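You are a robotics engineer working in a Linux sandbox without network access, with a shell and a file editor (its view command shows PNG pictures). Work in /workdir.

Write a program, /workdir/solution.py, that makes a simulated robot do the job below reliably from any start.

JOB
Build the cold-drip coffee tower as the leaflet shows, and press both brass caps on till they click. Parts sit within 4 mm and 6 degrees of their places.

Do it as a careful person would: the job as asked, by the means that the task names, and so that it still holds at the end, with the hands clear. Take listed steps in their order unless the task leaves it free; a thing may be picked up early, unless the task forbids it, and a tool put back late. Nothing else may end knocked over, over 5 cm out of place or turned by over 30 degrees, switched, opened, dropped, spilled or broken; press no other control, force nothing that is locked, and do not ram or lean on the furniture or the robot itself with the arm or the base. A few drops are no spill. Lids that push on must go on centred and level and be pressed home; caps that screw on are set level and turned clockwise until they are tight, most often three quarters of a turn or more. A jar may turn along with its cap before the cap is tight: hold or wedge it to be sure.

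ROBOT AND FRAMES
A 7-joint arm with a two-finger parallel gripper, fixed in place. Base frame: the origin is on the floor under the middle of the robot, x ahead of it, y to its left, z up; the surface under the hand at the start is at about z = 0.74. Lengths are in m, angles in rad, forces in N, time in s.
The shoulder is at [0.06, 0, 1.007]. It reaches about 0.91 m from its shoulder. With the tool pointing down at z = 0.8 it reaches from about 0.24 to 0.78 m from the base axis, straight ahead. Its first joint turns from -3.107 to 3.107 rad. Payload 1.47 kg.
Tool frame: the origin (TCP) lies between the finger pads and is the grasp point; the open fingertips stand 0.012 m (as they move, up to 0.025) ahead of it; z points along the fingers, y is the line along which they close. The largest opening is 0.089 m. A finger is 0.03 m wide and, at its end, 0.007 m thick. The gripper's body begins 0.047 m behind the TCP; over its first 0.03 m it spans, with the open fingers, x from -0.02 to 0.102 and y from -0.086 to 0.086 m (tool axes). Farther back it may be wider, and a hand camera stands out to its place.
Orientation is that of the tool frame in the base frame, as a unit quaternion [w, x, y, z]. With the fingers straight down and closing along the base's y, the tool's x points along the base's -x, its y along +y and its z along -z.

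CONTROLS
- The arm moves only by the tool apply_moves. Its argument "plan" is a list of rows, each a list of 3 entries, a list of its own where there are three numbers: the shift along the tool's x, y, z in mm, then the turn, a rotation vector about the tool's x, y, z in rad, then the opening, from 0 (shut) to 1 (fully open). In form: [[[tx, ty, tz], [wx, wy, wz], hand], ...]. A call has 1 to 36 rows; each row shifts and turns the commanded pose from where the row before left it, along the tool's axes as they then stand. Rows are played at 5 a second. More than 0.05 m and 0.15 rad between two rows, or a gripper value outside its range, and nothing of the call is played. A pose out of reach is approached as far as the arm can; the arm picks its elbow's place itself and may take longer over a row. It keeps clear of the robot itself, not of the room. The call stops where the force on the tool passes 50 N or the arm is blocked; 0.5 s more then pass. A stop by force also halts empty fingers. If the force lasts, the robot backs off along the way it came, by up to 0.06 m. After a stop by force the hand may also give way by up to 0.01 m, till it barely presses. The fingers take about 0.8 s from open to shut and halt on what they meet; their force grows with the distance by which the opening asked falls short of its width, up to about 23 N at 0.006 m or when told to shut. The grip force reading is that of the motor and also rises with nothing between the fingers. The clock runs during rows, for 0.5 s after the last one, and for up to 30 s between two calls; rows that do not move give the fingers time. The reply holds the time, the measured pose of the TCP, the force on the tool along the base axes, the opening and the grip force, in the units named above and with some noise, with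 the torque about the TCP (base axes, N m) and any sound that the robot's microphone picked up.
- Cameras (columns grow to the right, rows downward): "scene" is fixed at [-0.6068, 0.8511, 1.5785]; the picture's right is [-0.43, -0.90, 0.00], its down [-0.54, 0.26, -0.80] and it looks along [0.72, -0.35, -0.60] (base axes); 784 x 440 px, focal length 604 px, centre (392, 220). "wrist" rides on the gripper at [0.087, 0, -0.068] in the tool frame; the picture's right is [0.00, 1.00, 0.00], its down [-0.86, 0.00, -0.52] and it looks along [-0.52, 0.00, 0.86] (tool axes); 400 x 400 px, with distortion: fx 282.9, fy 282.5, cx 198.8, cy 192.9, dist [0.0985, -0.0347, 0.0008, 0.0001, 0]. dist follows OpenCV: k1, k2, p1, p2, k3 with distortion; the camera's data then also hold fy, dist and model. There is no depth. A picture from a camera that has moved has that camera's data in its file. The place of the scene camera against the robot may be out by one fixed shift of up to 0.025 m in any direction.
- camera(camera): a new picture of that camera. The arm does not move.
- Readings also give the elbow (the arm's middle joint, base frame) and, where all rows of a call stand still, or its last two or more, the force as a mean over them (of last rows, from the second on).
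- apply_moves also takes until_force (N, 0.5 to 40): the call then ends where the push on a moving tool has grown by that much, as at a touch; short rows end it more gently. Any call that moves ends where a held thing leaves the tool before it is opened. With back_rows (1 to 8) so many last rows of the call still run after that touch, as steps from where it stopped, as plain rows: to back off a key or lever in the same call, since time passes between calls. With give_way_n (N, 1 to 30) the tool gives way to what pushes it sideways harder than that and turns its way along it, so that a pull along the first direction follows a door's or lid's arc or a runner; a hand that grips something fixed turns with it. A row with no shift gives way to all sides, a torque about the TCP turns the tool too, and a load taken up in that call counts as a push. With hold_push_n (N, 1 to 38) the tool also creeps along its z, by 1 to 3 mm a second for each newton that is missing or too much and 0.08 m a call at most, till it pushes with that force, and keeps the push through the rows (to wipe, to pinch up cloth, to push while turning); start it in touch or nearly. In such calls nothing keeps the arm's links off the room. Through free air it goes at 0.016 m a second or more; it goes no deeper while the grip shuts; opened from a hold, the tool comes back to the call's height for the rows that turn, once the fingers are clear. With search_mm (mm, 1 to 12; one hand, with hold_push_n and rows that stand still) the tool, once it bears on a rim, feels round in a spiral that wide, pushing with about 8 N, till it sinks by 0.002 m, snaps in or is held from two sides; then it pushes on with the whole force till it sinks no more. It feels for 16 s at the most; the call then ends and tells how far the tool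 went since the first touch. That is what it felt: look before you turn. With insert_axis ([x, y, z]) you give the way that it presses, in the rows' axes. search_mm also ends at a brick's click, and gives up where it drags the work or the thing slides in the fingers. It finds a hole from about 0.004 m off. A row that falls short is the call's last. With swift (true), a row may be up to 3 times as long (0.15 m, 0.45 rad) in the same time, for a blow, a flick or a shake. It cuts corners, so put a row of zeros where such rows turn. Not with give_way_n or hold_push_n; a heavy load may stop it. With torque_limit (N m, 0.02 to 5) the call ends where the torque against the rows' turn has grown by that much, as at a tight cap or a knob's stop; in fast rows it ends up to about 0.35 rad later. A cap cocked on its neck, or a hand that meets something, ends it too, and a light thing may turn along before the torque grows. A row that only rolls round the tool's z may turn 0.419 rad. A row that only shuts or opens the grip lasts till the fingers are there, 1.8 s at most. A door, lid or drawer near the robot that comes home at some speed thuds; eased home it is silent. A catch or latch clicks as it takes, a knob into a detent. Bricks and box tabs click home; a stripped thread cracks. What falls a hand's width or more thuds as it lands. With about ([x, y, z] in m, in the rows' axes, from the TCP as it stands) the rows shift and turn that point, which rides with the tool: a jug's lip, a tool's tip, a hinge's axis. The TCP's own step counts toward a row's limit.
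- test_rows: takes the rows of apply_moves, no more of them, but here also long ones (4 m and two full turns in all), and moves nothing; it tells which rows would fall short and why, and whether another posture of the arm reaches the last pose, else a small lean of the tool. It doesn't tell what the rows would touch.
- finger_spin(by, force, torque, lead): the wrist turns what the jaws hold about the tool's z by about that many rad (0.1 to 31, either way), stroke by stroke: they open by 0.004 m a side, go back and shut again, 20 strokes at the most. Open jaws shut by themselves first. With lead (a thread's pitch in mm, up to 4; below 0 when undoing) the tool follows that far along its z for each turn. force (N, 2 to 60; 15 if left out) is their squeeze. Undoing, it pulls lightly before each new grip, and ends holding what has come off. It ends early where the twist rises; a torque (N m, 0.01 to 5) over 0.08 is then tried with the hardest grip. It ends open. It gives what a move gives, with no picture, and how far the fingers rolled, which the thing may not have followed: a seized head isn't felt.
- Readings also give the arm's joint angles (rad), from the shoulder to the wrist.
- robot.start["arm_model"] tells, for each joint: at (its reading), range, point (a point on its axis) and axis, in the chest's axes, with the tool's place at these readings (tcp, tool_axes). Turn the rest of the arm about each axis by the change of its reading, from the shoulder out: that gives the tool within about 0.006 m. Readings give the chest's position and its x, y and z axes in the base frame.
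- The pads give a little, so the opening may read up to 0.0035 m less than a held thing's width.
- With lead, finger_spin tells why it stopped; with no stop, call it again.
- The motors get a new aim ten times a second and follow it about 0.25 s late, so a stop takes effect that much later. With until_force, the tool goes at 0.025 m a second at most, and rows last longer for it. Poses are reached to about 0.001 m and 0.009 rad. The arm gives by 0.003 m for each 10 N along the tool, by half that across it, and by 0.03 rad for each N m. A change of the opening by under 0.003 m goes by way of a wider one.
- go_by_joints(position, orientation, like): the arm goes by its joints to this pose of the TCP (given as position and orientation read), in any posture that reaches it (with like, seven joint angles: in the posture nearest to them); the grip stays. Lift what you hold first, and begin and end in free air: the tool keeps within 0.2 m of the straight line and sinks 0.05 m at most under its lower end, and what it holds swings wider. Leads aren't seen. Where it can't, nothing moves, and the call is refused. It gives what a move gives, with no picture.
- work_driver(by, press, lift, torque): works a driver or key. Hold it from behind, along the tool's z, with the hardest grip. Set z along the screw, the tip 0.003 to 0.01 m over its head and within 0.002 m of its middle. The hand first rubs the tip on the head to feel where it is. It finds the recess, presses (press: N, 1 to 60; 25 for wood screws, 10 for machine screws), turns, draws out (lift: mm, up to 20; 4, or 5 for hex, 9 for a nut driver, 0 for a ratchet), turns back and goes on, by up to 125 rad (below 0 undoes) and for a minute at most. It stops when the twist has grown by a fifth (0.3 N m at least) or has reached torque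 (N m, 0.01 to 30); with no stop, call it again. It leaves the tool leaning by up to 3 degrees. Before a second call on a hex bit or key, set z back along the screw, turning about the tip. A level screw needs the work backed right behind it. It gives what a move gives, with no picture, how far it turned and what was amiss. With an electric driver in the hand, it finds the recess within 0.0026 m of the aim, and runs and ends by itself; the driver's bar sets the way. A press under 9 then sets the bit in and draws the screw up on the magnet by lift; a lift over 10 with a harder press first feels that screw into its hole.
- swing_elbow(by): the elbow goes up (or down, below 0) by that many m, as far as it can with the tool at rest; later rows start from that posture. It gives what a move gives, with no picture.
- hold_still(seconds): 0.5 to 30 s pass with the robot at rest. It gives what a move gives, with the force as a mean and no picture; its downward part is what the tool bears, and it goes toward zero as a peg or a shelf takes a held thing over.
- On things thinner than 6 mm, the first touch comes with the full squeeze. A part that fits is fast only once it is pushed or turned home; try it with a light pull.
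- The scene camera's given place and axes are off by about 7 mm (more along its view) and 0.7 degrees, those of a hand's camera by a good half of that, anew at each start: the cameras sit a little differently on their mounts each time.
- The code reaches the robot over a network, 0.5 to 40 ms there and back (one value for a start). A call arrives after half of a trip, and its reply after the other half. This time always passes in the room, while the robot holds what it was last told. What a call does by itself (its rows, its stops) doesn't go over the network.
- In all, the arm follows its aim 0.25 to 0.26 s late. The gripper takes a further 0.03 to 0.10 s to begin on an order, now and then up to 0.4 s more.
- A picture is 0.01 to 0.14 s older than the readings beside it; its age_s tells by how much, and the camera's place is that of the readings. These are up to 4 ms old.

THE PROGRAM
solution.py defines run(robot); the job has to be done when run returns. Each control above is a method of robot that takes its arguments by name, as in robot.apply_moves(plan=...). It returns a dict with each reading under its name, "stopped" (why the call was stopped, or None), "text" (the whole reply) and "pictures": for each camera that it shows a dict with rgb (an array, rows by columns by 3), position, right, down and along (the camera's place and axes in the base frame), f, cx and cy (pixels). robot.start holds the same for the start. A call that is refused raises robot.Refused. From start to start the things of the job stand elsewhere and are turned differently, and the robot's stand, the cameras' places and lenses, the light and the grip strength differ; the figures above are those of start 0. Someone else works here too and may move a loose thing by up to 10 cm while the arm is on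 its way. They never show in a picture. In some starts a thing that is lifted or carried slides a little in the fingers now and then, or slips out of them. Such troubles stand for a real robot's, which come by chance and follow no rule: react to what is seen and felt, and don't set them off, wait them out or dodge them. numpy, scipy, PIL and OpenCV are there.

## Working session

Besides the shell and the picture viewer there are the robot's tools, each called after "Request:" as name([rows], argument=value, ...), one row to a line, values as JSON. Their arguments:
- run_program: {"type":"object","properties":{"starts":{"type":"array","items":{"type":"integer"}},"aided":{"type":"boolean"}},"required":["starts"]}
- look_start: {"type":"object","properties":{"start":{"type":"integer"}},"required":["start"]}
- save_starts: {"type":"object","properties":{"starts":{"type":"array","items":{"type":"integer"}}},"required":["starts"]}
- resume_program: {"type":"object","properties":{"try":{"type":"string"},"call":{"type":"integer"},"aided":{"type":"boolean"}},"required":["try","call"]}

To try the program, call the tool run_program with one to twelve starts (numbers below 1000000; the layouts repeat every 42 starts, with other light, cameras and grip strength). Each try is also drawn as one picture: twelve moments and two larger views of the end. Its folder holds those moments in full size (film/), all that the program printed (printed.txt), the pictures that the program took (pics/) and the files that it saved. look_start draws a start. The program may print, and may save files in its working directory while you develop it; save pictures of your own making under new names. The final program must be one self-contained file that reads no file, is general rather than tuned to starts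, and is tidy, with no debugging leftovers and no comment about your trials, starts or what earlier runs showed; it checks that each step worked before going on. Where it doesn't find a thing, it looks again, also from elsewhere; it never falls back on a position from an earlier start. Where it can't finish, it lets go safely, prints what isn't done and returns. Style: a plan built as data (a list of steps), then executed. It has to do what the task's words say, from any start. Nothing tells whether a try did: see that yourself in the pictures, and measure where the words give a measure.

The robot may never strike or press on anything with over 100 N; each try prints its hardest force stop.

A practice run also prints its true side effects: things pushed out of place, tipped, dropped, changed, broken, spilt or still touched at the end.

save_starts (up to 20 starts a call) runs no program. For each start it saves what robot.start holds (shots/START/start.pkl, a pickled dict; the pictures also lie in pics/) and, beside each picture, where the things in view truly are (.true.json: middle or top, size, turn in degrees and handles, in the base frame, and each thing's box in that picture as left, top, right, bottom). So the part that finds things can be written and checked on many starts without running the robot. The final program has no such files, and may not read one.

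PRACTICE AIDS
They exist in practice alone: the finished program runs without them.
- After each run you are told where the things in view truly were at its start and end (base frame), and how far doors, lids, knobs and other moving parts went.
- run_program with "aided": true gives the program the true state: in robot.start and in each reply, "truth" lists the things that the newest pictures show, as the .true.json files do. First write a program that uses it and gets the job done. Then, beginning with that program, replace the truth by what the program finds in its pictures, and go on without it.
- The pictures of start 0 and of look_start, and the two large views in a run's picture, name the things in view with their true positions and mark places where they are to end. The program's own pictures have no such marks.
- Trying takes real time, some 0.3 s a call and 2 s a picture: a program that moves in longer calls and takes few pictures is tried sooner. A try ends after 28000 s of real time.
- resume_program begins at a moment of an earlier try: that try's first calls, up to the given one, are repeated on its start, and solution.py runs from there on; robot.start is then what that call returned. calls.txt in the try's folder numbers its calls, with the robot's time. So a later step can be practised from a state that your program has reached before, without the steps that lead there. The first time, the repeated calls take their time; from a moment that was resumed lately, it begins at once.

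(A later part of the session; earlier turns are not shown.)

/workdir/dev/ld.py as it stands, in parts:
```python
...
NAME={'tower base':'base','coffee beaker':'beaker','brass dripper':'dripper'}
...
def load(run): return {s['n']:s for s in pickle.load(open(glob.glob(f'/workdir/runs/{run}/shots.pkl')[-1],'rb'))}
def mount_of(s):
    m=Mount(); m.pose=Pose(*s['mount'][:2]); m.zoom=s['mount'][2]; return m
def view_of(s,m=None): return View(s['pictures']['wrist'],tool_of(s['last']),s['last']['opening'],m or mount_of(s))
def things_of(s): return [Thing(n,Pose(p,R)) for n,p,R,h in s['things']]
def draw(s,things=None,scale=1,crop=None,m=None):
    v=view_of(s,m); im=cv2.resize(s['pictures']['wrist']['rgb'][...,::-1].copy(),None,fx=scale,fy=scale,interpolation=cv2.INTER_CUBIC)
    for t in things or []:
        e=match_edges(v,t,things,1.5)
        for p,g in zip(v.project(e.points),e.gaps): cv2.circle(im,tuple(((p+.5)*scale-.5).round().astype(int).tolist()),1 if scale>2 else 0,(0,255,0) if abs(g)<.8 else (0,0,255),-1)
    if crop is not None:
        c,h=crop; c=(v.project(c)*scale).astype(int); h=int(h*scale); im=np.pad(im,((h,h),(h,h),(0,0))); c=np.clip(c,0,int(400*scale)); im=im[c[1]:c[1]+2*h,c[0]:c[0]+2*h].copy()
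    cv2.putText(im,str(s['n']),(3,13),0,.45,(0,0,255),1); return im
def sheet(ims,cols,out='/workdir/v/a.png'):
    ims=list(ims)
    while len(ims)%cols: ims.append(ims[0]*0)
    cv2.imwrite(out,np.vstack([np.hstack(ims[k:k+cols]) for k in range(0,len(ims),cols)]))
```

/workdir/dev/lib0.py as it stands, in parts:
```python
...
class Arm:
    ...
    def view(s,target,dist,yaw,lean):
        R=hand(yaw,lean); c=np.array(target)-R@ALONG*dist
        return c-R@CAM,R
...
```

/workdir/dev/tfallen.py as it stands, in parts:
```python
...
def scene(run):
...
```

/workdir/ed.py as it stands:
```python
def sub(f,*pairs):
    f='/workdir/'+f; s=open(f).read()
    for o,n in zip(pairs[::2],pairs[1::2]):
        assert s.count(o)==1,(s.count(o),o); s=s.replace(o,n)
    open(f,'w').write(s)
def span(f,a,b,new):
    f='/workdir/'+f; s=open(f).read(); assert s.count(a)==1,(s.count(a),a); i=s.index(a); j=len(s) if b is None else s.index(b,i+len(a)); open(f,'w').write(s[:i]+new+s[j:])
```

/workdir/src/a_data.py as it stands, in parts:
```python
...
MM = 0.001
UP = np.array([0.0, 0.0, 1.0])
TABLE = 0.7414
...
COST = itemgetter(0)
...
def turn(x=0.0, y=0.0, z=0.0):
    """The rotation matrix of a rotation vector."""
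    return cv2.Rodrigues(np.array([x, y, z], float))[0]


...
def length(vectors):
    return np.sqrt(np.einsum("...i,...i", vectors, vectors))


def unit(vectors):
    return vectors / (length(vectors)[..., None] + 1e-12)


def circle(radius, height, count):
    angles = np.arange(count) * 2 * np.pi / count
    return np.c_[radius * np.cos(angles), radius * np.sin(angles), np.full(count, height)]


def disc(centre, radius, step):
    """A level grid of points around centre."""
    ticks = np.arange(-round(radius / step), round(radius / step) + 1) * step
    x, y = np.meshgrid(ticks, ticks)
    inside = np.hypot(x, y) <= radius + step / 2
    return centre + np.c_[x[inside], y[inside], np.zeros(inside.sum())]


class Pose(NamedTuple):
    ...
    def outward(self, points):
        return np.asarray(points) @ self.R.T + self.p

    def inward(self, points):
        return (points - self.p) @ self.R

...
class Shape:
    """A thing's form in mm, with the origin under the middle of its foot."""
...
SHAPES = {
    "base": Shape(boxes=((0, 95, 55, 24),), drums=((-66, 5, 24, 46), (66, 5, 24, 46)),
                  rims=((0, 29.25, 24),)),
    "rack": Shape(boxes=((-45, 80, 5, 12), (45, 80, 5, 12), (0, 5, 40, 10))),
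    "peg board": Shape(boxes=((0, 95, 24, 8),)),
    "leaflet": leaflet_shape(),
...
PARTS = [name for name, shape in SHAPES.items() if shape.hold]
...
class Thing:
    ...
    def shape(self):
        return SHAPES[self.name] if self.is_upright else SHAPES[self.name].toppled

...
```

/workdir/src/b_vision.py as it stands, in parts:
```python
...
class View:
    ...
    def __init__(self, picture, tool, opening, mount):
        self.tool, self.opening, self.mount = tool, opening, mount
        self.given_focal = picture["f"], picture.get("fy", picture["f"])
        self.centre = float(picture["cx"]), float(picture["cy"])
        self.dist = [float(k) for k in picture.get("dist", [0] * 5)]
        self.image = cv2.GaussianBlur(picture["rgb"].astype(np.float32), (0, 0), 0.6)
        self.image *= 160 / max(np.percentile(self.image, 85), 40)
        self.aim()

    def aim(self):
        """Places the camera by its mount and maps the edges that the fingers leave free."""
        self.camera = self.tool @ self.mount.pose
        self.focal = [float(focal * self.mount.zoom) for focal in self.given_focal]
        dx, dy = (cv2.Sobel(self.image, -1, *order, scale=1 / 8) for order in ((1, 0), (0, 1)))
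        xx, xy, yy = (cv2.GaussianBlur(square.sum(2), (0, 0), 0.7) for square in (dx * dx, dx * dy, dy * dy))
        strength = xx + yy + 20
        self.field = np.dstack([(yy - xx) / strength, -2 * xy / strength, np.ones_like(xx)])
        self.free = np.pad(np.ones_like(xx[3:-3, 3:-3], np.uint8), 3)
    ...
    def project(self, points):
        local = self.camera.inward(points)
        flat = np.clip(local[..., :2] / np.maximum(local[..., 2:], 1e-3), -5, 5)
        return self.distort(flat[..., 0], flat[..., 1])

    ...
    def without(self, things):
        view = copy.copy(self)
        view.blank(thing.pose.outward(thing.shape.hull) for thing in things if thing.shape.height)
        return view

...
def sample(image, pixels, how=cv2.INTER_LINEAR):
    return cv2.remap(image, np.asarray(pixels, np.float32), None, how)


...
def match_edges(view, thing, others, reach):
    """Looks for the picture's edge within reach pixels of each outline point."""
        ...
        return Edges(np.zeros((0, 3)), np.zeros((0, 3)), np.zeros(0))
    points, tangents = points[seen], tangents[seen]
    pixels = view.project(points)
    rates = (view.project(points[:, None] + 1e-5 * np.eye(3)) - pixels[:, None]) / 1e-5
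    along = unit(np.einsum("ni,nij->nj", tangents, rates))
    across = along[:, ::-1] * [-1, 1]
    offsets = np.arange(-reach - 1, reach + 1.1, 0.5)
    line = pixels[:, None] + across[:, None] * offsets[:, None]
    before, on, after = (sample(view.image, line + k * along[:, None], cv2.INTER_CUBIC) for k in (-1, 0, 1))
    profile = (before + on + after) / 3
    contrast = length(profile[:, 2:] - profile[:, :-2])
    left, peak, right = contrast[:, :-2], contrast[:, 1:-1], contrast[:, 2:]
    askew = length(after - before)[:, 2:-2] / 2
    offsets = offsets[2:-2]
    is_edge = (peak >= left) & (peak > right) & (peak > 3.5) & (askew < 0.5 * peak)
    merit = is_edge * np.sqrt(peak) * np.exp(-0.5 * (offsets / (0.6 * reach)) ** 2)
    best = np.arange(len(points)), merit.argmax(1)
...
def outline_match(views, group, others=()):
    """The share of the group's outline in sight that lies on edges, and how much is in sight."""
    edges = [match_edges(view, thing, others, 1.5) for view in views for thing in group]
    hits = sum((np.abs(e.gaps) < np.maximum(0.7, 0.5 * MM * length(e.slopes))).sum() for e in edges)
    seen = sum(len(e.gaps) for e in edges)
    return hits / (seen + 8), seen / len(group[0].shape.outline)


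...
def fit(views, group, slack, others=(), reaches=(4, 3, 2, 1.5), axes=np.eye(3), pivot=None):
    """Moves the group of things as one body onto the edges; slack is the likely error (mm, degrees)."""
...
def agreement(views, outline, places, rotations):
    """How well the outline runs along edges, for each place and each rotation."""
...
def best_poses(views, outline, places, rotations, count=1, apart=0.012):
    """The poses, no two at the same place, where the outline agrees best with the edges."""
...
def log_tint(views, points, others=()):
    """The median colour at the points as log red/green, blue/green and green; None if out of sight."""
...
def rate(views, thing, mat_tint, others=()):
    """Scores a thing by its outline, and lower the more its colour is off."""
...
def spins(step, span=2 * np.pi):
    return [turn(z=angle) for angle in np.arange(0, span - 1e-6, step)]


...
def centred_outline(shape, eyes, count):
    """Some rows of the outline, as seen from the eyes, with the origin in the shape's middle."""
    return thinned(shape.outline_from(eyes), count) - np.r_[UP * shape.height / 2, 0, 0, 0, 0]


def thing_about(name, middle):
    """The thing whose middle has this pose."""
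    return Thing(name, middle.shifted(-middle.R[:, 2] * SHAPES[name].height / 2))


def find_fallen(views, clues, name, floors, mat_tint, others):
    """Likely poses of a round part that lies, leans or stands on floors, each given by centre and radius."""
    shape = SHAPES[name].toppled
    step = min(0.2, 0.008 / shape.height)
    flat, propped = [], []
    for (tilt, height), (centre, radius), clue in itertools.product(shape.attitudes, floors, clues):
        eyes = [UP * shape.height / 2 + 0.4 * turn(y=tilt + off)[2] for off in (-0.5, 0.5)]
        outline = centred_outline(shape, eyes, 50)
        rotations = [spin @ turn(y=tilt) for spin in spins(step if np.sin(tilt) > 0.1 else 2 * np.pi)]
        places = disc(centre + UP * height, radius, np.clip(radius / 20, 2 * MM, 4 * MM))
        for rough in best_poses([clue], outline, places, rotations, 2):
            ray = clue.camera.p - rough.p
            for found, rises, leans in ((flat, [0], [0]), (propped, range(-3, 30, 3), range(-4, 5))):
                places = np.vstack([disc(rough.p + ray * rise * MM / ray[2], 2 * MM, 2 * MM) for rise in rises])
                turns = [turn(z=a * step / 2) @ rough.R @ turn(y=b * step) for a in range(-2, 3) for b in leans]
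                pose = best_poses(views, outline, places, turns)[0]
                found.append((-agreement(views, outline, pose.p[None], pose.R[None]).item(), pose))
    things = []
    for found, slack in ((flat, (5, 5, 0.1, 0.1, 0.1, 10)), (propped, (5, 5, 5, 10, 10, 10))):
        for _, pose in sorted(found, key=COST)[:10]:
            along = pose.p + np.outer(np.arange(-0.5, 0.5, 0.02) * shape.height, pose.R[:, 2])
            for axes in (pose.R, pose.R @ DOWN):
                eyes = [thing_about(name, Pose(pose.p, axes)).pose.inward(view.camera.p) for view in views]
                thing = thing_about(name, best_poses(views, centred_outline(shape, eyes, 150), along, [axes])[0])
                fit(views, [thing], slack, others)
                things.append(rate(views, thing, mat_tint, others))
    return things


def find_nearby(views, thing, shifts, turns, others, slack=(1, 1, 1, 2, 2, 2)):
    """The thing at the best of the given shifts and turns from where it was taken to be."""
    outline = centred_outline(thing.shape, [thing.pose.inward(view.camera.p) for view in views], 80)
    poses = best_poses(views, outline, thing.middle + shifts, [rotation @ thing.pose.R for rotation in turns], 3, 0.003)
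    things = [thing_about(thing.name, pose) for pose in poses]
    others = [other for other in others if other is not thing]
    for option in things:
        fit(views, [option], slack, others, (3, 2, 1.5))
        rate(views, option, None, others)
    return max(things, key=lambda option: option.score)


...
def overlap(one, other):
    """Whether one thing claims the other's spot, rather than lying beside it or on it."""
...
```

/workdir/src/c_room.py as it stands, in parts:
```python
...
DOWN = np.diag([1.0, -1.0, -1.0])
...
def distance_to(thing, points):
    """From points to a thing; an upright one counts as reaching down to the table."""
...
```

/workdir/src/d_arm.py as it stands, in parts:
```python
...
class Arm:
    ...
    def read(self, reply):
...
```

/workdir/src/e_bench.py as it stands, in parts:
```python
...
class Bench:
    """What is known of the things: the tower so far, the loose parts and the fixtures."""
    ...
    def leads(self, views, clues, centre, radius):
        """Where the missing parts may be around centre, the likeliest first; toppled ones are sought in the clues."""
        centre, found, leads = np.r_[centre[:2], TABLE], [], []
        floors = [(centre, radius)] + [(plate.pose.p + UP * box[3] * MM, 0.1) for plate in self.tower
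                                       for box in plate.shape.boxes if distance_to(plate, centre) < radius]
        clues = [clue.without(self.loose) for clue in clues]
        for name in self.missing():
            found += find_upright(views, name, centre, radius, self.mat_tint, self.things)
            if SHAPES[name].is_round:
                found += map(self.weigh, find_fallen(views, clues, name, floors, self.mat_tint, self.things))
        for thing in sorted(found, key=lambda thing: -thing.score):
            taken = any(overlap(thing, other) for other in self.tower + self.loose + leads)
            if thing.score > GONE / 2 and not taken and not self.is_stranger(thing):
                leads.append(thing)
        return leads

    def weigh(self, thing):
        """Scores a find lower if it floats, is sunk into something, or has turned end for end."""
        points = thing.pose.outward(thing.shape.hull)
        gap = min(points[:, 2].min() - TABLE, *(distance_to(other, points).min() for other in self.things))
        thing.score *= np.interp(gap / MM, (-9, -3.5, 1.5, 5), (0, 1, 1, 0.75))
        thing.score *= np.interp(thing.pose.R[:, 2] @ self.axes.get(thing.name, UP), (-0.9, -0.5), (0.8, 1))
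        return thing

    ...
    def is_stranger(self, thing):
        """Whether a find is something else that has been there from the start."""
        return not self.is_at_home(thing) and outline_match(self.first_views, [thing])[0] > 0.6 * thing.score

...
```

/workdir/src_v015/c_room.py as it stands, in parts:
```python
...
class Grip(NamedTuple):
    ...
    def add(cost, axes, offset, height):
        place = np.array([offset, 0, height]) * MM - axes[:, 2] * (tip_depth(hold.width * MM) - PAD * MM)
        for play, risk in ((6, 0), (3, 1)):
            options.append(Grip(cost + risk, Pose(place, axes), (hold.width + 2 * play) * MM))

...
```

```bash
cd /workdir && awk '$1>480 && $1<660' runs/016_start1/log.txt | grep -v -E "look|follow_tower|near |rise<" | cut -c1-175 | head -44; cat > /tmp/t.py <<'E'
exec(open('/workdir/dev/ld.py').read())
S=load('016_start1'); t=[t for t in things_of(S[208]) if t.pose.tilt>1]
sheet([draw(S[n],x,2.4,(t[0].middle,70 if n<208 else 70)) for x in (None,t) for n in (202,204,206,208)],4)
E
python /tmp/t.py
```

```text
 480.8 #240 go_over<travel<pick n=34 p=[486.7 400.5 842.2] err=[ 1.7  2.2 -1.1] 0.2d F=[ 0.2  0.  -0.3] w=88.4/89    
 480.8     fit sight pale post moved [-0.4 -0.6  0. ] [0.  0.  1.4] s=0.37/0.80 tilt 90.0 dT=[ 2.5  1.1 -0.6] tiltT=90
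 480.8 TROUBLE the pale post is not where it was
 495.2     LEAD r=0.04 c=3 pale post s=0.48 at [455.8 423.7 752.4] tilt 90.0 dT=[-0.2 -0.3 -0.6] tiltT=90
 495.2     LEAD r=0.04 c=3 pale post s=0.20 at [475.5 438.9 800.2] tilt 0.9 dT=[19.5 14.9 47.2] tiltT=90
 495.2 == fit pale post -1
 495.2     TAKE pale post cost 12.5/2.7 [-22.4  -8.2   8. ] [  47.2 -129.7] lean 0.84 w 34 spare 88 yaw 1.2
 513.3 #251 go_over<travel<pick n=14 p=[484.3 391.1 842.3] err=[-1.2 -0.4 -0.5] 0.3d F=[ 0.2 -0.1 -0.8] w=88.4/89    
 513.3     fit sight pale post moved [ 0.  -0.3 -0. ] [-0.  -0.  -0.6] s=0.68/0.81 tilt 90.0 dT=[-0.2 -0.7 -0.6] tiltT=90
 514.8 #253 pick<move_aside<fit n=2 p=[484.3 391.  842.3] err=[-0.8 -0.4 -0.4] 0.2d F=[-0.1 -0.1  0.1] w=33.7/34    
 518.1 #254 pick<move_aside<fit n=14 p=[485.7 390.4 777.8] err=[ 0.6 -0.5 -1. ] 0.2d F=[0.3 0.4 0.7] w=33.7/34 {'until_force': 4}   
 518.1     fit sight pale post moved [ 0.2  0.2 -0. ] [-0.  -0.   0.1] s=0.75/1.61 tilt 90.1 dT=[-0.  -0.5 -0.6] tiltT=90
 519.1 #256 pick<move_aside<fit n=2 p=[485.4 391.  776.3] err=[ 0.5 -0.5  0.7] 0.3d F=[ 1.3 -0.7  1.6] w=33.7/34 {'until_force': 4}   
 520.4 #257 pick<move_aside<fit n=2 p=[484.3 391.3 776.1] err=[-0.6 -0.2  0.5] 0.2d F=[ 0.6 -1.2  2.9] w=21.6/0    
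 521.8 #258 pick<move_aside<fit n=4 p=[486.1 392.9 809.8] err=[ 1.2  1.4 -0.8] 0.3d F=[-0.8 -0.2 -0.1] w=21.6/0    
 534.4 #260 go_over<travel<set_down n=52 p=[140.2 396.9 823.7] err=[ 0.1 -1.5  0.8] 0.2d F=[ 0.1 -0.1 -0.9] w=21.6/0    
 537.9 #261 set_down<move_aside<fit n=15 p=[139.7 399.  780.2] err=[-0.4  0.6 -0.7] 0.2d F=[-0.5 -0.3  0.1] w=21.4/0 {'until_force': 3}   
 539.1 #262 let_go<set_down<move_aside n=2 p=[139.8 399.  780.2] err=[-0.2  0.4 -0.5] 0.1d F=[ 0.  -0.  -0.1] w=34.4/34    
 542.5 #264 let_go<set_down<move_aside n=2 p=[139.9 399.1 850.3] err=[-0.1  0.4  1.1] 0.1d F=[ 0.2 -0.1 -0.1] w=88.8/89    
 555.1     LEAD r=0.04 c=3 pale post s=0.79 at [178.1 392.6 753.2] tilt 90.9 dT=[ 0.1 -0.4  1.2] tiltT=90
 555.1     LEAD r=0.04 c=3 pale post s=0.12 at [159.  419.8 800.4] tilt 0.6 dT=[-19.   26.8  48.4] tiltT=90
 555.1 == fit pale post -1
 555.1     TAKE pale post cost 1.2/0.0 [-19.9   0.   45.7] [  0. -66.] lean -0.43 w 34 spare 169 yaw -1.7
 578.7 #272 go_over<travel<pick n=32 p=[173.4 395.7 842.9] err=[0.  1.3 1.7] 0.3d F=[ 0.2  0.2 -0.4] w=88.8/89    
 578.7     fit sight pale post moved [ 0.3 -0.4 -0. ] [-0.  -0.1  0.1] s=0.87/0.80 tilt 90.8 dT=[ 0.3 -0.8  1.2] tiltT=90
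 580.2 #274 pick<move_aside<fit n=2 p=[173.5 395.5 842.8] err=[0.1 0.7 1.1] 0.2d F=[-0.2  0.1  0. ] w=33.9/34    
 583.6 #275 pick<move_aside<fit n=14 p=[171.8 393.9 777.5] err=[-1.8 -0.1  0.3] 0.4d F=[-0.6  0.1  0.5] w=33.9/34 {'until_force': 4}   
 583.6     fit sight pale post moved [ 0.2 -0.1 -0. ] [-0.1 -0.3  0. ] s=0.89/1.69 tilt 90.5 dT=[ 0.5 -0.9  1.2] tiltT=90
 584.7 #277 pick<move_aside<fit n=3 p=[174.7 392.8 772.8] err=[-0.3 -1.2 -0.1] 0.1d F=[-0.2 -0.4  0.2] w=33.9/34 {'until_force': 4}   
 586.0 #278 pick<move_aside<fit n=2 p=[174.7 392.9 772.9] err=[-0.3 -1.1 -0. ] 0.1d F=[-0.  -0.3  0.1] w=21.8/0    
 587.4 #279 pick<move_aside<fit n=4 p=[176.  392.9 808. ] err=[ 1.  -1.1  0.1] 0.1d F=[ 0.8  0.  -0.9] w=21.8/0    
 596.3 #281 go_over<travel<set_down n=37 p=[150.9 414.5 820.8] err=[-2.1  0.6 -0. ] 0.3d F=[ 0.7  1.1 -0.1] w=21.8/0    
 599.2 #282 set_down<move_aside<fit n=15 p=[154.1 413.7 791.2] err=[ 1.1 -0.2 12.4] 0.3d F=[0.6 0.7 0.4] w=21.8/0 {'until_force': 3} stopped in row 12: TOUCH  
 600.3 #283 let_go<set_down<move_aside n=2 p=[154.1 413.7 791.2] err=[ 1.1 -0.2  0. ] 0.2d F=[0.2 0.  0.1] w=34.2/34    
 603.8 #285 let_go<set_down<move_aside n=2 p=[153.1 413.9 859.3] err=[0.1 0.  0. ] 0.2d F=[0.1 0.1 0.2] w=88.8/89    
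 611.1 UNTWIST [13.2 -1.6  0.3 17.1  0.1 15.9 -0. ] [ 152.1  411.7 1141.9] None
 621.9     LEAD r=0.04 c=3 pale post s=0.93 at [145.8 428.  792.4] tilt 0.0 dT=[-0.2  0.  -0.6] tiltT=0
 621.9 == fit pale post -1
 621.9     TAKE pale post cost 0.2/0.0 [ 0.  0. 79.] [0. 0.] lean 0.00 w 34 spare 195 yaw -0.1
 627.6 #295 go_over<travel<pick n=13 p=[146.5 426.3 888.3] err=[ 0.7 -1.7 -0.1] 0.1d F=[ 0.2  0.1 -0.3] w=88.8/89    
 627.6     fit sight pale post moved [ 0.5 -0.8 -0. ] [ 0.3 -0.1 -0. ] s=0.82/0.89 tilt 0.3 dT=[ 0.3 -0.7 -0.6] tiltT=0
 629.2 #297 pick<fit<build n=2 p=[146.5 426.3 888.4] err=[ 0.5 -1.2  0.1] 0.1d F=[0.2 0.1 0. ] w=34.1/34    
 632.5 #298 pick<fit<build n=14 p=[145.1 427.9 823.7] err=[-1.1  0.8 -0.7] 0.3d F=[ 0.6 -0.1 -0.6] w=34.1/34 {'until_force': 4}   
 632.5     fit sight pale post moved [ 0.1 -0.1 -0. ] [ 0.2 -0.   0. ] s=0.86/1.65 tilt 0.5 dT=[ 0.3 -0.8 -0.6] tiltT=0
```

View /workdir/v/a.png

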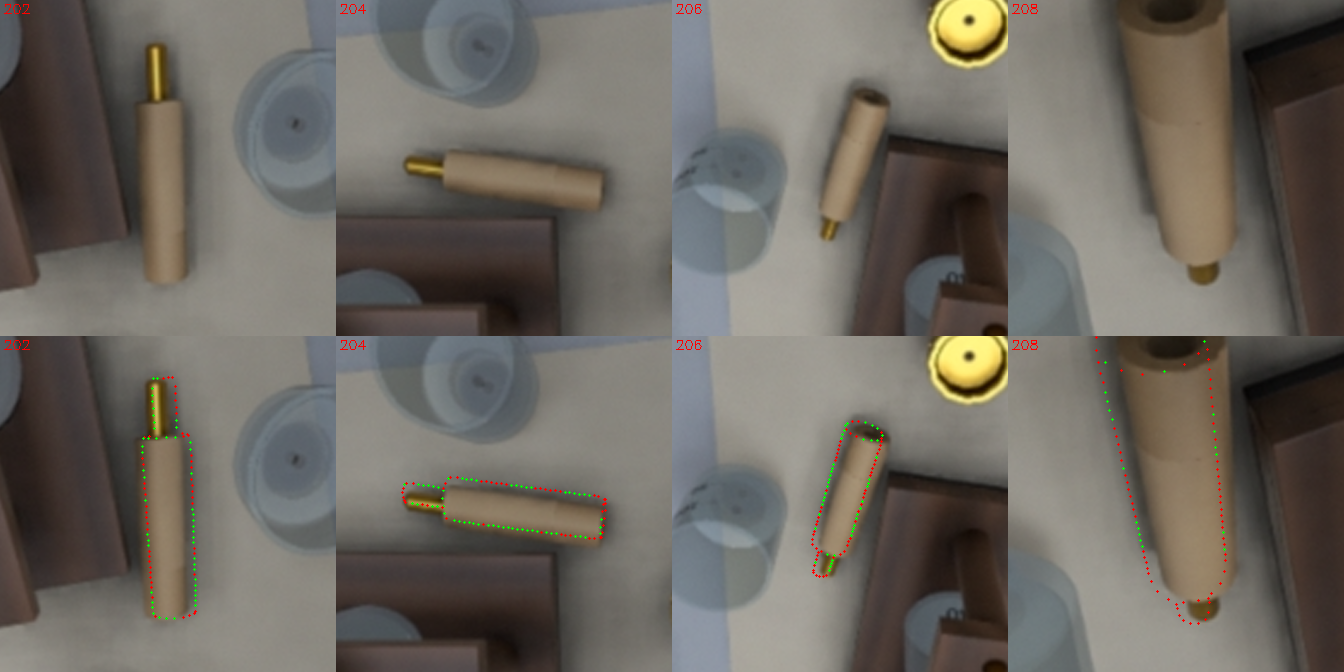

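```bash
cd /workdir && python - <<'E'
from ed import *
sub('src/b_vision.py','''        self.aim()

    def aim(self):''','''        self.aim()

    @cached_property
    def vivid(self):
        """The picture with stronger colours and weaker shadows, for things that lie in their own."""
        logs = np.log(cv2.GaussianBlur(self.image, (0, 0), 0.6) + 25)
        grey = logs.mean(2, keepdims=True)
        return VG * grey + VC * (logs - grey)

    def aim(self):''',
'''    before, on, after = (sample(view.image, line''','''    image = view.image if thing.is_upright else view.vivid
    before, on, after = (sample(image, line''')
E
cat > dev/tlocal.py <<'E'
__name__='x'; exec(open('/workdir/dev/tfallen.py').read())
def cases():
  for run in '014_start1 014_start2 013_start8 013_start9 014_start3 014_start11 013_start14'.split():
    A,V,old,known,F,mat=scene(run)
    b=Bench(known[0]); up=[t for t in known if t.name in PARTS]; b.fixtures=[t for t in known[1:] if t.name not in PARTS]; b.mat_tint=mat; b.first_views=old
    G=[Thing(n,Pose(p,R)) for f in 'ab' for r,n,p,R in pickle.load(open(f'/workdir/dev/fallen_{f}.pkl','rb')) if r==run]
    for x in F:
        c=np.array(x['centre']); k=min(range(8,len(V),3),key=lambda k:sum(length(v.project(c)-200) for v in V[k:k+3]))
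        g=min(G,key=lambda t:length(t.middle-c)); b.loose=up+[t for t in G if t is not g]; yield run,b,V[k:k+3],x
  for d in sorted(glob.glob('/workdir/runs/01[6-9]_*')):
    L=list(load(d.split('/')[-1]).values()); f=[s for s in L if s['step']][0]; m=mount_of(f); old=[view_of(s,m) for s in L if not s['step']]; seen=set()
    mat=log_tint(old,things_of(f)[0].pose.outward(np.vstack([circle(r,0,40) for r in (.115,.13,.145)]))); A=[s for s in L if 'look_about' in s['who']]
    for k in range(0,len(A)-2,3):
        W=[view_of(s,m) for s in A[k:k+3]]
        for x in A[k+1]['truth']:
            x=dict(x,name=NAME.get(x['name'],x['name']))
            if x['name'] in PARTS and x['tilt']>25 and max(length(v.project(np.array(x['centre']))-[200,160]) for v in W)<90 and tuple(x['centre']) not in seen:
                seen.add(tuple(x['centre'])); th=things_of(A[k]); b=Bench(th[0]); b.loose=[t for t in th if t.name in PARTS]; b.fixtures=[t for t in th[1:] if t.name not in PARTS]; b.mat_tint=mat; b.first_views=old; yield d[-10:],b,W,x
for arg in sys.argv[1:]:
    exec(arg); o=[]
    for run,b,W,x in cases():
        c=np.array(x['centre']); b.missing=lambda:[x['name']]; L=b.leads(W,W,c+[.01,.01,0],.04)
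        o.append(f"{x['name'][:4]}:"+(f"{L[0].score*100:.0f}/{length(L[0].middle-c)*1000:.0f}" if L else '-'))
    print(arg,' '.join(o),flush=True)
E
export OMP_NUM_THREADS=1 OPENBLAS_NUM_THREADS=1
(python dev/tlocal.py "VG,VC=130,130" "VG,VC=80,300" > /tmp/a.txt 2>&1 &  python dev/tlocal.py "VG,VC=50,400" "VG,VC=100,500" > /tmp/b.txt 2>&1; wait); cat /tmp/a.txt /tmp/b.txt
```

```text
VG,VC=130,130 beak:74/1 drip:57/4 wate:67/0 dark:39/135 drip:56/4 wate:66/1 pale:71/2 beak:68/0 dark:63/6 pale:50/3 pale:48/1 wate:54/1 beak:63/1 pale:61/3 dark:67/5 drip:46/2 drip:30/2 pale:42/2 pale:71/4 drip:46/2 wate:62/1 grou:69/1 pale:57/2 pale:70/1 pale:68/2 wate:71/1 wate:68/0
VG,VC=80,300 beak:77/2 drip:36/2 wate:66/0 dark:36/135 drip:33/6 wate:76/2 pale:80/1 beak:74/2 dark:63/6 pale:76/3 pale:73/2 wate:66/1 beak:67/1 pale:74/1 dark:45/6 drip:29/2 drip:27/4 pale:65/2 pale:77/1 drip:30/2 wate:68/1 grou:58/1 pale:81/1 pale:78/2 pale:82/2 wate:70/1 wate:66/1
VG,VC=50,400 beak:73/3 drip:36/2 wate:60/0 dark:33/98 drip:29/10 wate:74/3 pale:79/0 beak:58/4 dark:64/6 pale:77/2 pale:78/1 wate:71/1 beak:43/4 pale:67/2 dark:45/5 drip:28/5 drip:27/4 pale:70/1 pale:73/1 drip:26/2 wate:64/1 grou:54/2 pale:77/1 pale:75/1 pale:78/1 wate:51/3 wate:49/2
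VG,VC=100,500 beak:79/2 drip:35/2 wate:67/0 dark:35/98 drip:30/6 wate:75/2 pale:81/1 beak:71/3 dark:64/6 pale:75/2 pale:78/2 wate:68/1 beak:68/2 pale:72/1 dark:43/6 drip:29/2 drip:27/4 pale:71/1 pale:75/2 drip:27/2 wate:67/1 grou:56/1 pale:80/2 pale:76/1 pale:81/1 wate:60/1 wate:61/1
```

```bash
cd /workdir && python - <<'E'
from ed import *
span('src/b_vision.py','        logs = np.log(cv2.GaussianBlur(self.image, (0, 0), 0.6) + 25)','\n    def aim','''        cast = unit(np.median(self.image, (0, 1)))
        grey = (self.image @ cast)[..., None] * cast
        return VG * grey + VC * cv2.GaussianBlur(self.image - grey, (0, 0), VB)
''')
sub('src/e_bench.py','''        floors = [(centre, radius)] + [(plate.pose.p + UP * box[3] * MM, 0.1) for plate in self.tower
                                       for box in plate.shape.boxes if distance_to(plate, centre) < radius]
''','''        floors = [(centre, radius)]
        for plate in self.tower:
            if plate.shape.boxes and distance_to(plate, centre) < radius:
                middle, top = plate.pose.p if radius > 0.1 else centre, plate.pose.p[2] + plate.shape.boxes[0][3] * MM
                floors += [(np.r_[middle[:2], height], min(radius, 0.12)) for height in (top, top - 12 * MM)]
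''')
E
export OMP_NUM_THREADS=1 OPENBLAS_NUM_THREADS=1
(python dev/tlocal.py "VG,VC,VB=1,1,.1" "VG,VC,VB=.7,3,.6" > /tmp/a.txt 2>&1 &  python dev/tlocal.py "VG,VC,VB=.8,4,.1" "VG,VC,VB=.7,5,.6" > /tmp/b.txt 2>&1; wait); cat /tmp/a.txt /tmp/b.txt
```

```text
VG,VC,VB=1,1,.1 beak:77/1 drip:68/1 wate:71/0 dark:47/32 drip:70/1 wate:70/1 pale:78/1 beak:70/0 dark:63/6 pale:47/3 pale:51/1 wate:67/0 beak:67/1 pale:61/4 dark:72/4 drip:67/2 drip:62/2 pale:41/2 pale:78/1 drip:21/7 wate:70/1 grou:74/1 pale:58/2 pale:74/1 pale:67/1 wate:76/1 wate:70/1
VG,VC,VB=.7,3,.6 beak:79/1 drip:64/2 wate:70/0 dark:56/32 drip:72/2 wate:77/2 pale:71/2 beak:74/1 dark:66/6 pale:72/3 pale:73/1 wate:74/1 beak:69/1 pale:67/3 dark:60/6 drip:59/2 drip:49/2 pale:59/1 pale:81/1 drip:21/7 wate:74/1 grou:72/1 pale:80/1 pale:83/1 pale:87/1 wate:75/1 wate:66/0
VG,VC,VB=.8,4,.1 beak:80/1 drip:62/2 wate:69/0 dark:56/32 drip:71/2 wate:77/2 pale:81/1 beak:73/1 dark:65/6 pale:81/3 pale:81/1 wate:74/1 beak:68/1 pale:69/2 dark:56/7 drip:61/2 drip:55/2 pale:66/2 pale:80/0 drip:21/7 wate:77/1 grou:74/1 pale:86/1 pale:83/1 pale:85/1 wate:74/1 wate:65/1
VG,VC,VB=.7,5,.6 beak:81/2 drip:61/3 wate:70/0 dark:56/32 drip:70/2 wate:76/2 pale:83/1 beak:72/2 dark:66/6 pale:82/3 pale:81/2 wate:74/1 beak:68/2 pale:69/2 dark:54/7 drip:54/2 drip:50/2 pale:69/2 pale:78/0 drip:21/7 wate:72/1 grou:72/1 pale:86/1 pale:83/1 pale:83/1 wate:69/2 wate:62/1
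```

```bash
cd /workdir && python - <<'E'
from ed import *
sub('src/b_vision.py','''        grey = (self.image @ cast)[..., None] * cast
        return VG * grey + VC * cv2.GaussianBlur(self.image - grey, (0, 0), VB)
''','''        return 3.5 * self.image - 2.5 * (self.image @ cast)[..., None] * cast
''','with stronger colours and weaker shadows, for things that lie in their own.','with stronger colours, for things that lie in their own shadow.')
E
cat > /tmp/t.py <<'E'
exec(open('/workdir/dev/tlocal.py').read()); ims=[]
for i,(run,b,W,x) in enumerate(cases()):
    if i not in(3,19): continue
    c=np.array(x['centre']); o=[]
    for R in spins(.05):
        t=thing_about(x['name'],Pose(c,R@turn(y=np.radians(x['tilt'])))); fit(W,[t],(1,1,1,1,1,5),b.things); o.append(rate(W,t,b.mat_tint,b.things))
    g=max(o,key=lambda t:t.score); print(run,x,g.score,outline_match(W,[g],b.things),b.weigh(g).score,b.is_stranger(g),[t.name for t in b.tower+b.loose if overlap(g,t)])
    C=find_fallen(W,[v.without(b.loose) for v in W],x['name'],[(np.r_[c[:2]+.01,TABLE+z],.04) for z in(0,.012,.024)],b.mat_tint,b.things)
    print([(round(t.score,2),round(length(t.middle-c)*1000),round(np.degrees(t.pose.tilt))) for t in sorted(C,key=lambda t:-t.score)[:5]])
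    for v in W:
        im=v.image.copy(); im[v.without(b.loose).free==0]*=.6
        for p in v.project(match_edges(v,g,b.things,1.5).points): im[int(p[1]+.5),int(p[0]+.5)]=0,255,0
        ims.append(np.clip(im,0,255).astype(np.uint8)[...,::-1])
sheet(ims,3)
E
python /tmp/t.py
```

```text
014_start2 {'name': 'dark post', 'centre': [0.445, 0.351, 0.767], 'size': [0.022, 0.022, 0.12], 'yaw': -121.0, 'tilt': 84, 'foot_top_z': [0.747, 0.786]} 0.6863354037267081 (np.float64(0.6863354037267081), 2.378787878787879) 0.6863354037267081 False []
[(np.float64(0.79), 16, 90), (np.float64(0.79), 16, 90), (np.float64(0.78), 13, 81), (np.float64(0.77), 9, 80), (np.float64(0.77), 16, 90)]
016_start1 {'name': 'dripper', 'centre': [0.454, 0.358, 0.76], 'size': [0.042, 0.042, 0.036], 'yaw': -122.0, 'tilt': 67, 'foot_top_z': [0.726, 0.793]} 0.6009389671361502 (np.float64(0.6009389671361502), 2.0098039215686274) 0.6009389671361502 False []
[(np.float64(0.37), 1, 134), (np.float64(0.33), 19, 41), (np.float64(0.29), 7, 174), (np.float64(0.29), 7, 174), (np.float64(0.26), 7, 174)]
```

View /workdir/v/a.png

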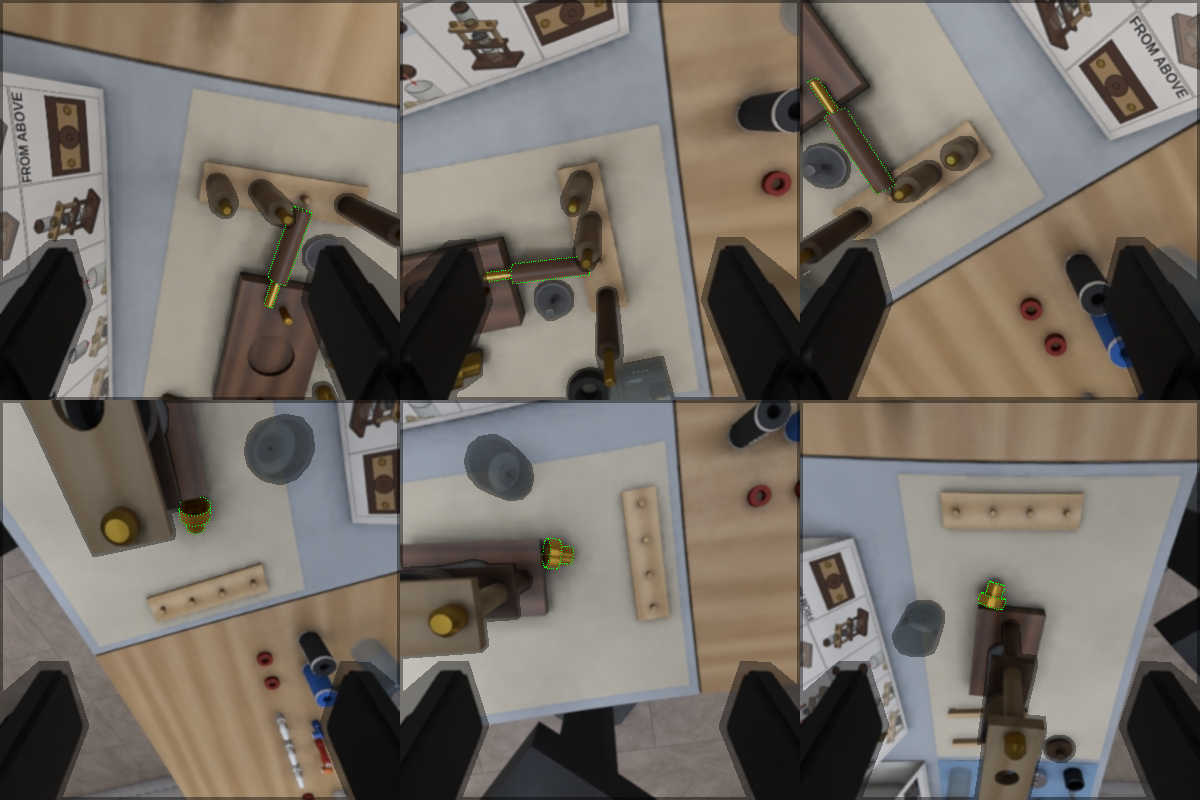

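```bash
cd /workdir && python - <<'E'
from ed import *
span('src/b_vision.py','def find_fallen','def find_nearby','''def fallen_poses(views, clues, shape, tilt, places):
    """Rough poses of the middle of a round part that lies at this tilt: flat on the places, and propped up."""
    step = min(0.2, 0.008 / shape.height)
    eyes = [UP * shape.height / 2 + 0.4 * turn(y=tilt + off)[2] for off in (-0.3, 0.3)]
    outline = centred_outline(shape, eyes, 50)
    rotations = [spin @ turn(y=tilt) for spin in spins(step if np.sin(tilt) > 0.1 else 2 * np.pi)]
    flat, propped = [], []
    for clue in clues:
        for rough in best_poses([clue], outline, places, rotations, 3):
            ray = clue.camera.p - rough.p
            for found, rises, leans in ((flat, [0], [0]), (propped, range(0, 19, 3), range(-3, 4))):
                nearby = np.vstack([disc(rough.p + ray * rise * MM / ray[2], 2 * MM, 2 * MM) for rise in rises])
                turns = [turn(z=a * step / 2) @ rough.R @ turn(y=b * step) for a in range(-2, 3) for b in leans]
                pose = best_poses(views, outline, nearby, turns)[0]
                found.append((-agreement(views, outline, pose.p[None], pose.R[None]).item(), pose))
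    return [[pose for _, pose in sorted(found, key=COST)[:3]] for found in (flat, propped)]


def find_fallen(views, clues, name, floors, mat_tint, others):
    """Likely poses of a round part that lies, leans or stands on floors, each given by centre and radius."""
    shape, things = SHAPES[name].toppled, []
    slacks = (5, 5, 0.1, 0.1, 0.1, 10), (5, 5, 0.5, 5, 5, 10)
    for (tilt, height), (centre, radius) in itertools.product(shape.attitudes, floors):
        places = disc(centre + UP * height, radius, np.clip(radius / 20, 2 * MM, 4 * MM))
        for poses, slack in zip(fallen_poses(views, clues, shape, tilt, places), slacks):
            for pose, flip in itertools.product(poses, (np.eye(3), DOWN)):
                axes = pose.R @ flip
                eyes = [thing_about(name, Pose(pose.p, axes)).pose.inward(view.camera.p) for view in views]
                along = pose.p + np.outer(np.arange(-0.5, 0.5, 0.02) * shape.height, axes[:, 2])
                thing = thing_about(name, best_poses(views, centred_outline(shape, eyes, 150), along, [axes])[0])
                fit(views, [thing], slack, others)
                things.append(rate(views, thing, mat_tint, others))
    return things


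''')
sub('src/a_data.py','Shape(boxes=((0, 95, 24, 8),)),','Shape(boxes=((0, 95, 24, 8),), drums=tuple((x, 4, 8, 22) for x in (-75, -25, 25, 75))),')
sub('src/e_bench.py','clue.without(self.loose) for','clue.without(self.loose + [part for part in self.tower if part.shape.is_round]) for')
E
export OMP_NUM_THREADS=1 OPENBLAS_NUM_THREADS=1
ls runs | cut -c1-3 | uniq -c | tr '\n' ' '
(python dev/tlocal.py "0" > /tmp/a.txt 2>&1 &  python dev/tleads.py b 014_start2 014_start11 > /tmp/b.txt 2>&1; wait); cat /tmp/a.txt /tmp/b.txt; awk '$1>781 && $1<1100' runs/016_start1/log.txt | grep -E "LEAD|TAKE|set_down<|draw_out" | grep -v -E "let_go|go_over" | cut -c1-175 | head -30;  awk '$1>200' runs/016_start9/log.txt | grep -E "LEAD|TAKE|set_down<|draw_out" | grep -v -E "let_go|go_over|s=0.[012]" | cut -c1-165 | head -50
```

```text
      1 002       1 005       1 006       1 007       3 008       2 009       1 010       6 011       4 012       6 013       4 014       1 015       2 016 0 beak:79/1 drip:65/2 wate:68/1 dark:70/4 drip:71/1 wate:71/0 pale:71/1 beak:74/1 dark:64/6 pale:70/3 pale:74/1 wate:70/0 beak:67/1 pale:68/4 dark:59/2 drip:63/2 drip:59/1 pale:54/1 pale:81/1 drip:55/1 wate:74/1 grou:73/1 pale:79/1 pale:84/1 pale:87/1 wate:75/1 wate:67/1
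014_start2 dark post 84 LOCAL 0.69 d4 t83 dot1.0 3   GLOBAL 0.70 d0 t83 dot1.0 48
014_start2 dripper 66 LOCAL 0.71 d1 t69 dot1.0 8   GLOBAL 0.70 d1 t64 dot1.0 41
014_start2 water flask 90 LOCAL 0.71 d0 t91 dot1.0 3   GLOBAL  49
014_start11 beaker 90 LOCAL 0.67 d1 t91 dot1.0 2   GLOBAL 0.66 d1 t90 dot1.0 | 0.22 d280 t90 dot-1.0 29
014_start11 pale post 95 LOCAL 0.68 d4 t98 dot1.0 2   GLOBAL 0.60 d1 t94 dot1.0 39
014_start11 dark post 97 LOCAL 0.59 d2 t99 dot1.0 2   GLOBAL 0.68 d1 t97 dot1.0 | 0.18 d76 t90 dot-0.1 46
014_start11 dripper 66 LOCAL 0.63 d2 t67 dot-0.0 3   GLOBAL 0.53 d1 t67 dot-0.0 37
 798.0     LEAD r=0.04 c=3 dripper s=0.19 at [458.3 349.2 759.1] tilt 76.6 dT=[ 4.3 -8.8 -0.9] tiltT=67
 798.0     LEAD r=0.25 c=0 dripper s=0.20 at [459.4 358.4 759.1] tilt 0.0 dT=[ 5.4  0.4 -0.9] tiltT=67
 798.0     LEAD r=0.25 c=0 dripper s=0.13 at [690.7 162.7 759.7] tilt 0.2 dT=[ 236.7 -195.3   -0.3] tiltT=67
 826.5     LEAD r=0.5 c=8 dripper s=0.27 at [452.9 358.6 758.4] tilt 15.9 dT=[-1.1  0.6 -1.6] tiltT=67
 826.5     LEAD r=0.5 c=8 dripper s=0.17 at [201.3 643.  762.2] tilt 90.0 dT=[-252.7  285.     2.2] tiltT=67
 867.4     LEAD r=0.04 c=3 dripper s=0.58 at [453.3 358.1 759.7] tilt 67.0 dT=[-0.7  0.1 -0.3] tiltT=67
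 867.4     TAKE dripper cost 4.9/1.7 [-11.9  -4.3  33.6] [ 28.7 -78.9] lean 0.32 w 54 spare 113 yaw 1.4
 919.8 #434 set_down<move_aside<fit n=14 p=[149.1 423.9 779.9] err=[-0.3  0.3 12. ] 0.1d F=[-0.3  0.4 -0.2] w=41.3/0 {'until_force': 3} stopped in row 12: TOUCH  
 945.6     LEAD r=0.04 c=3 dripper s=0.86 at [145.6 427.5 759.5] tilt 1.0 dT=[-0.4 -0.5 -0.5] tiltT=0
 945.6     TAKE dripper cost 0.6/0.0 [ 0.   0.  46.7] [0. 0.] lean -0.01 w 54 spare 195 yaw -0.0
 974.9     TAKE water flask cost 1.2/0.0 [ 0.   0.  71.2] [0. 0.] lean -0.01 w 70 spare 80 yaw -2.6
1007.8     LEAD r=0.04 c=3 water flask s=0.71 at [446.1 479.4 778.4] tilt 45.1 dT=[ 0.1 -0.6  0.4] tiltT=45
1007.8     TAKE water flask cost 2.9/0.0 [-10.    0.   46.1] [  0. -78.] lean 0.57 w 70 spare 49 yaw 1.9
1037.8 #492 set_down<move_aside<fit n=14 p=[148.6 424.6 791.8] err=[ 0.9 -0.9 12.4] 0.3d F=[-0.1 -0.7 -0.5] w=57.8/0 {'until_force': 3} stopped in row 12: TOUCH  
1056.0     LEAD r=0.04 c=3 water flask s=0.65 at [147.  425.9 779.2] tilt 0.1 dT=[-0.  -0.1  0.2] tiltT=0
1056.0     TAKE water flask cost 0.2/0.0 [ 0.   0.  71.2] [0. 0.] lean 0.00 w 70 spare 192 yaw -0.0
1087.8     TAKE flask lid cost 1.2/0.0 [ 0.  0. 41.] [0. 0.] lean 0.01 w 30 spare 198 yaw -1.0
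 222.3     LEAD r=0.04 c=3 dark shelf s=0.81 at [141.4 692.9 758.9] tilt 2.5 dT=[ 0.4 -0.1 -0.1] tiltT=0
 222.3     TAKE dark shelf cost 0.9/0.0 [ 0.   0.  23.6] [0. 0.] lean -0.00 w 68 spare 37 yaw -2.2
 259.8     TAKE grounds cup cost 0.2/0.0 [ 0.   0.  51.6] [0. 0.] lean -0.00 w 68 spare 220 yaw 0.4
 328.4     LEAD r=0.5 c=8 grounds cup s=0.68 at [165.1 529.7 770.5] tilt 65.4 dT=[-0.9  0.7  0.5] tiltT=65
 369.9     LEAD r=0.04 c=3 grounds cup s=0.69 at [165.4 529.6 770. ] tilt 65.3 dT=[-0.6  0.6 -0. ] tiltT=65
 369.9     TAKE grounds cup cost 0.6/0.0 [-7.9  0.  43.1] [  0. -48.] lean -0.30 w 68 spare 147 yaw 1.2
 407.2 #185 set_down<move_aside<fit n=14 p=[162.5 413.  791.2] err=[ 0.4 -0.6 11.9] 0.1d F=[ 0.8 -0.1  0.5] w=54.6/0 {'until_force': 3} stopped in row 12: TOUCH  
 425.8     LEAD r=0.04 c=3 grounds cup s=0.70 at [161.7 408.3 767.8] tilt 0.1 dT=[-0.3 -0.7 -1.2] tiltT=0
 425.8     TAKE grounds cup cost 0.2/0.0 [ 0.   0.  51.6] [0. 0.] lean 0.00 w 68 spare 176 yaw 0.0
 456.2     TAKE mesh filter cost 2.1/0.8 [ 3.1  0.  43.9] [ 0.  12.9] lean -0.23 w 25 spare 29 yaw -2.2
 491.6     TAKE drip ring cost 1.5/0.8 [-2.4  0.  30.9] [  0.  -12.9] lean 0.24 w 68 spare 131 yaw 0.0
 518.5     TAKE pale post cost 0.2/0.0 [ 0.  0. 79.] [0. 0.] lean 0.00 w 34 spare 99 yaw 0.5
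 547.2     TAKE pale post cost 0.6/0.0 [ 0.  0. 79.] [0. 0.] lean -0.00 w 34 spare 49 yaw 2.1
 579.2     LEAD r=0.04 c=3 pale post s=0.61 at [477.8 460.6 752.4] tilt 90.0 dT=[-0.2  0.6 -0.6] tiltT=90
 579.2     TAKE pale post cost 4.4/0.0 [-18.5   0.   37.1] [  -0. -102.] lean 0.21 w 34 spare 65 yaw 2.2
 623.6 #296 set_down<move_aside<fit n=14 p=[149.6 422.6 770.9] err=[-0.2  0.2 11.8] 0.2d F=[ 0.  -1.1 -0.2] w=21.7/0 {'until_force': 3} stopped in row 12: TOUCH  
 640.4     LEAD r=0.04 c=3 pale post s=0.76 at [163.  419.2 752.4] tilt 90.0 dT=[ 0.   0.2 -0.6] tiltT=90
 640.4     TAKE pale post cost 1.2/0.0 [-19.9   0.   45.7] [  0. -66.] lean -0.42 w 34 spare 186 yaw -1.7
 691.6     LEAD r=0.04 c=3 pale post s=0.63 at [147.9 421.2 752.4] tilt 90.0 dT=[ 0.9  0.2 -0.6] tiltT=90
 691.6     TAKE pale post cost 1.2/0.0 [-19.9   0.   45.7] [  0. -66.] lean -0.42 w 34 spare 176 yaw -1.8
 737.6 #334 set_down<move_aside<fit n=15 p=[173.7 400.2 789. ] err=[ 0.5  0.6 11.4] 0.2d F=[-0.3  1.1  0.6] w=21.9/0 {'until_force': 3} stopped in row 13: TOUCH  
 756.2     LEAD r=0.04 c=3 pale post s=0.91 at [164.8 415.  792.4] tilt 0.0 dT=[-0.2 -0.  -0.6] tiltT=0
 756.2     TAKE pale post cost 0.2/0.0 [ 0.  0. 79.] [0. 0.] lean 0.00 w 34 spare 187 yaw -0.0
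 788.6     TAKE pale shelf cost 6.7/4.8 [20.2 -2.2 20.8] [12.   5.8] lean -0.10 w 68 spare 20 yaw -2.2
 821.2     TAKE brass cap cost 0.3/0.0 [ 0.   0.  28.5] [0. 0.] lean 0.00 w 34 spare 125 yaw -0.0
 853.3     LEAD r=0.04 c=3 brass cap s=0.90 at [232.3 328.8 750.5] tilt 2.2 dT=[ 0.3 -0.2  0.5] tiltT=0
 853.3     TAKE brass cap cost 0.3/0.0 [ 0.   0.  28.5] [0. 0.] lean -0.01 w 34 spare 128 yaw -0.1
 883.1     TAKE brass cap cost 0.4/0.0 [ 0.   0.  28.5] [0. 0.] lean -0.04 w 34 spare 136 yaw -0.0
 909.6     TAKE dripper cost 0.6/0.0 [ 0.   0.  46.7] [0. 0.] lean -0.00 w 54 spare 189 yaw 0.1
 939.8     LEAD r=0.04 c=3 dripper s=0.88 at [103.3 537.9 758.8] tilt 0.2 dT=[ 0.3  0.9 -1.2] tiltT=0
 939.8     TAKE dripper cost 0.6/0.0 [ 0.   0.  46.7] [0. 0.] lean 0.00 w 54 spare 186 yaw 0.1
 970.7     TAKE water flask cost 0.2/0.0 [ 0.   0.  71.2] [0. 0.] lean -0.00 w 70 spare 177 yaw 0.4
1040.8     LEAD r=0.5 c=8 water flask s=0.74 at [421.  450.3 771.3] tilt 89.2 dT=[0.  0.3 0.3] tiltT=90
1040.8     LEAD r=0.5 c=8 water flask s=0.49 at [191.4 738.  767.2] tilt 91.2 dT=[-229.6  288.    -3.8] tiltT=90
1081.8     LEAD r=0.04 c=3 water flask s=0.75 at [421.1 450.3 771.1] tilt 89.4 dT=[0.1 0.3 0.1] tiltT=90
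1081.8     TAKE water flask cost 3.7/0.0 [ 9.7  0.  40.8] [ -0. 108.] lean -0.32 w 70 spare 187 yaw -2.2
1127.9 #521 set_down<move_aside<fit n=15 p=[163.4 413.8 780.2] err=[ 0.6  0.2 12.7] 0.3d F=[-0.5 -0.5  0.8] w=58.0/0 {'until_force': 3} stopped in row 12: TOUCH  
1145.9     LEAD r=0.04 c=3 water flask s=0.71 at [161.9 418.5 771. ] tilt 90.5 dT=[-0.1  0.5 -0. ] tiltT=90
1145.9     TAKE water flask cost 0.8/0.0 [ 7.6  0.  50.8] [ 0. 48.] lean 0.74 w 70 spare 49 yaw 0.2
1182.5 #543 set_down<move_aside<fit n=14 p=[162.6 423.  796.3] err=[ 0.7  0.3 12.6] 0.2d F=[-0.2 -0.3  0. ] w=57.7/0 {'until_force': 3} stopped in row 11: TOUCH  
1200.3     LEAD r=0.04 c=3 water flask s=0.68 at [162.3 424.2 778.2] tilt 0.1 dT=[ 0.3  0.2 -0.8] tiltT=0
1200.3     TAKE water flask cost 0.2/0.0 [ 0.   0.  71.2] [0. 0.] lean 0.00 w 70 spare 194 yaw 0.1
1229.7     TAKE flask lid cost 1.1/0.0 [ 0.  0. 41.] [0. 0.] lean 0.01 w 30 spare 66 yaw -0.7
```

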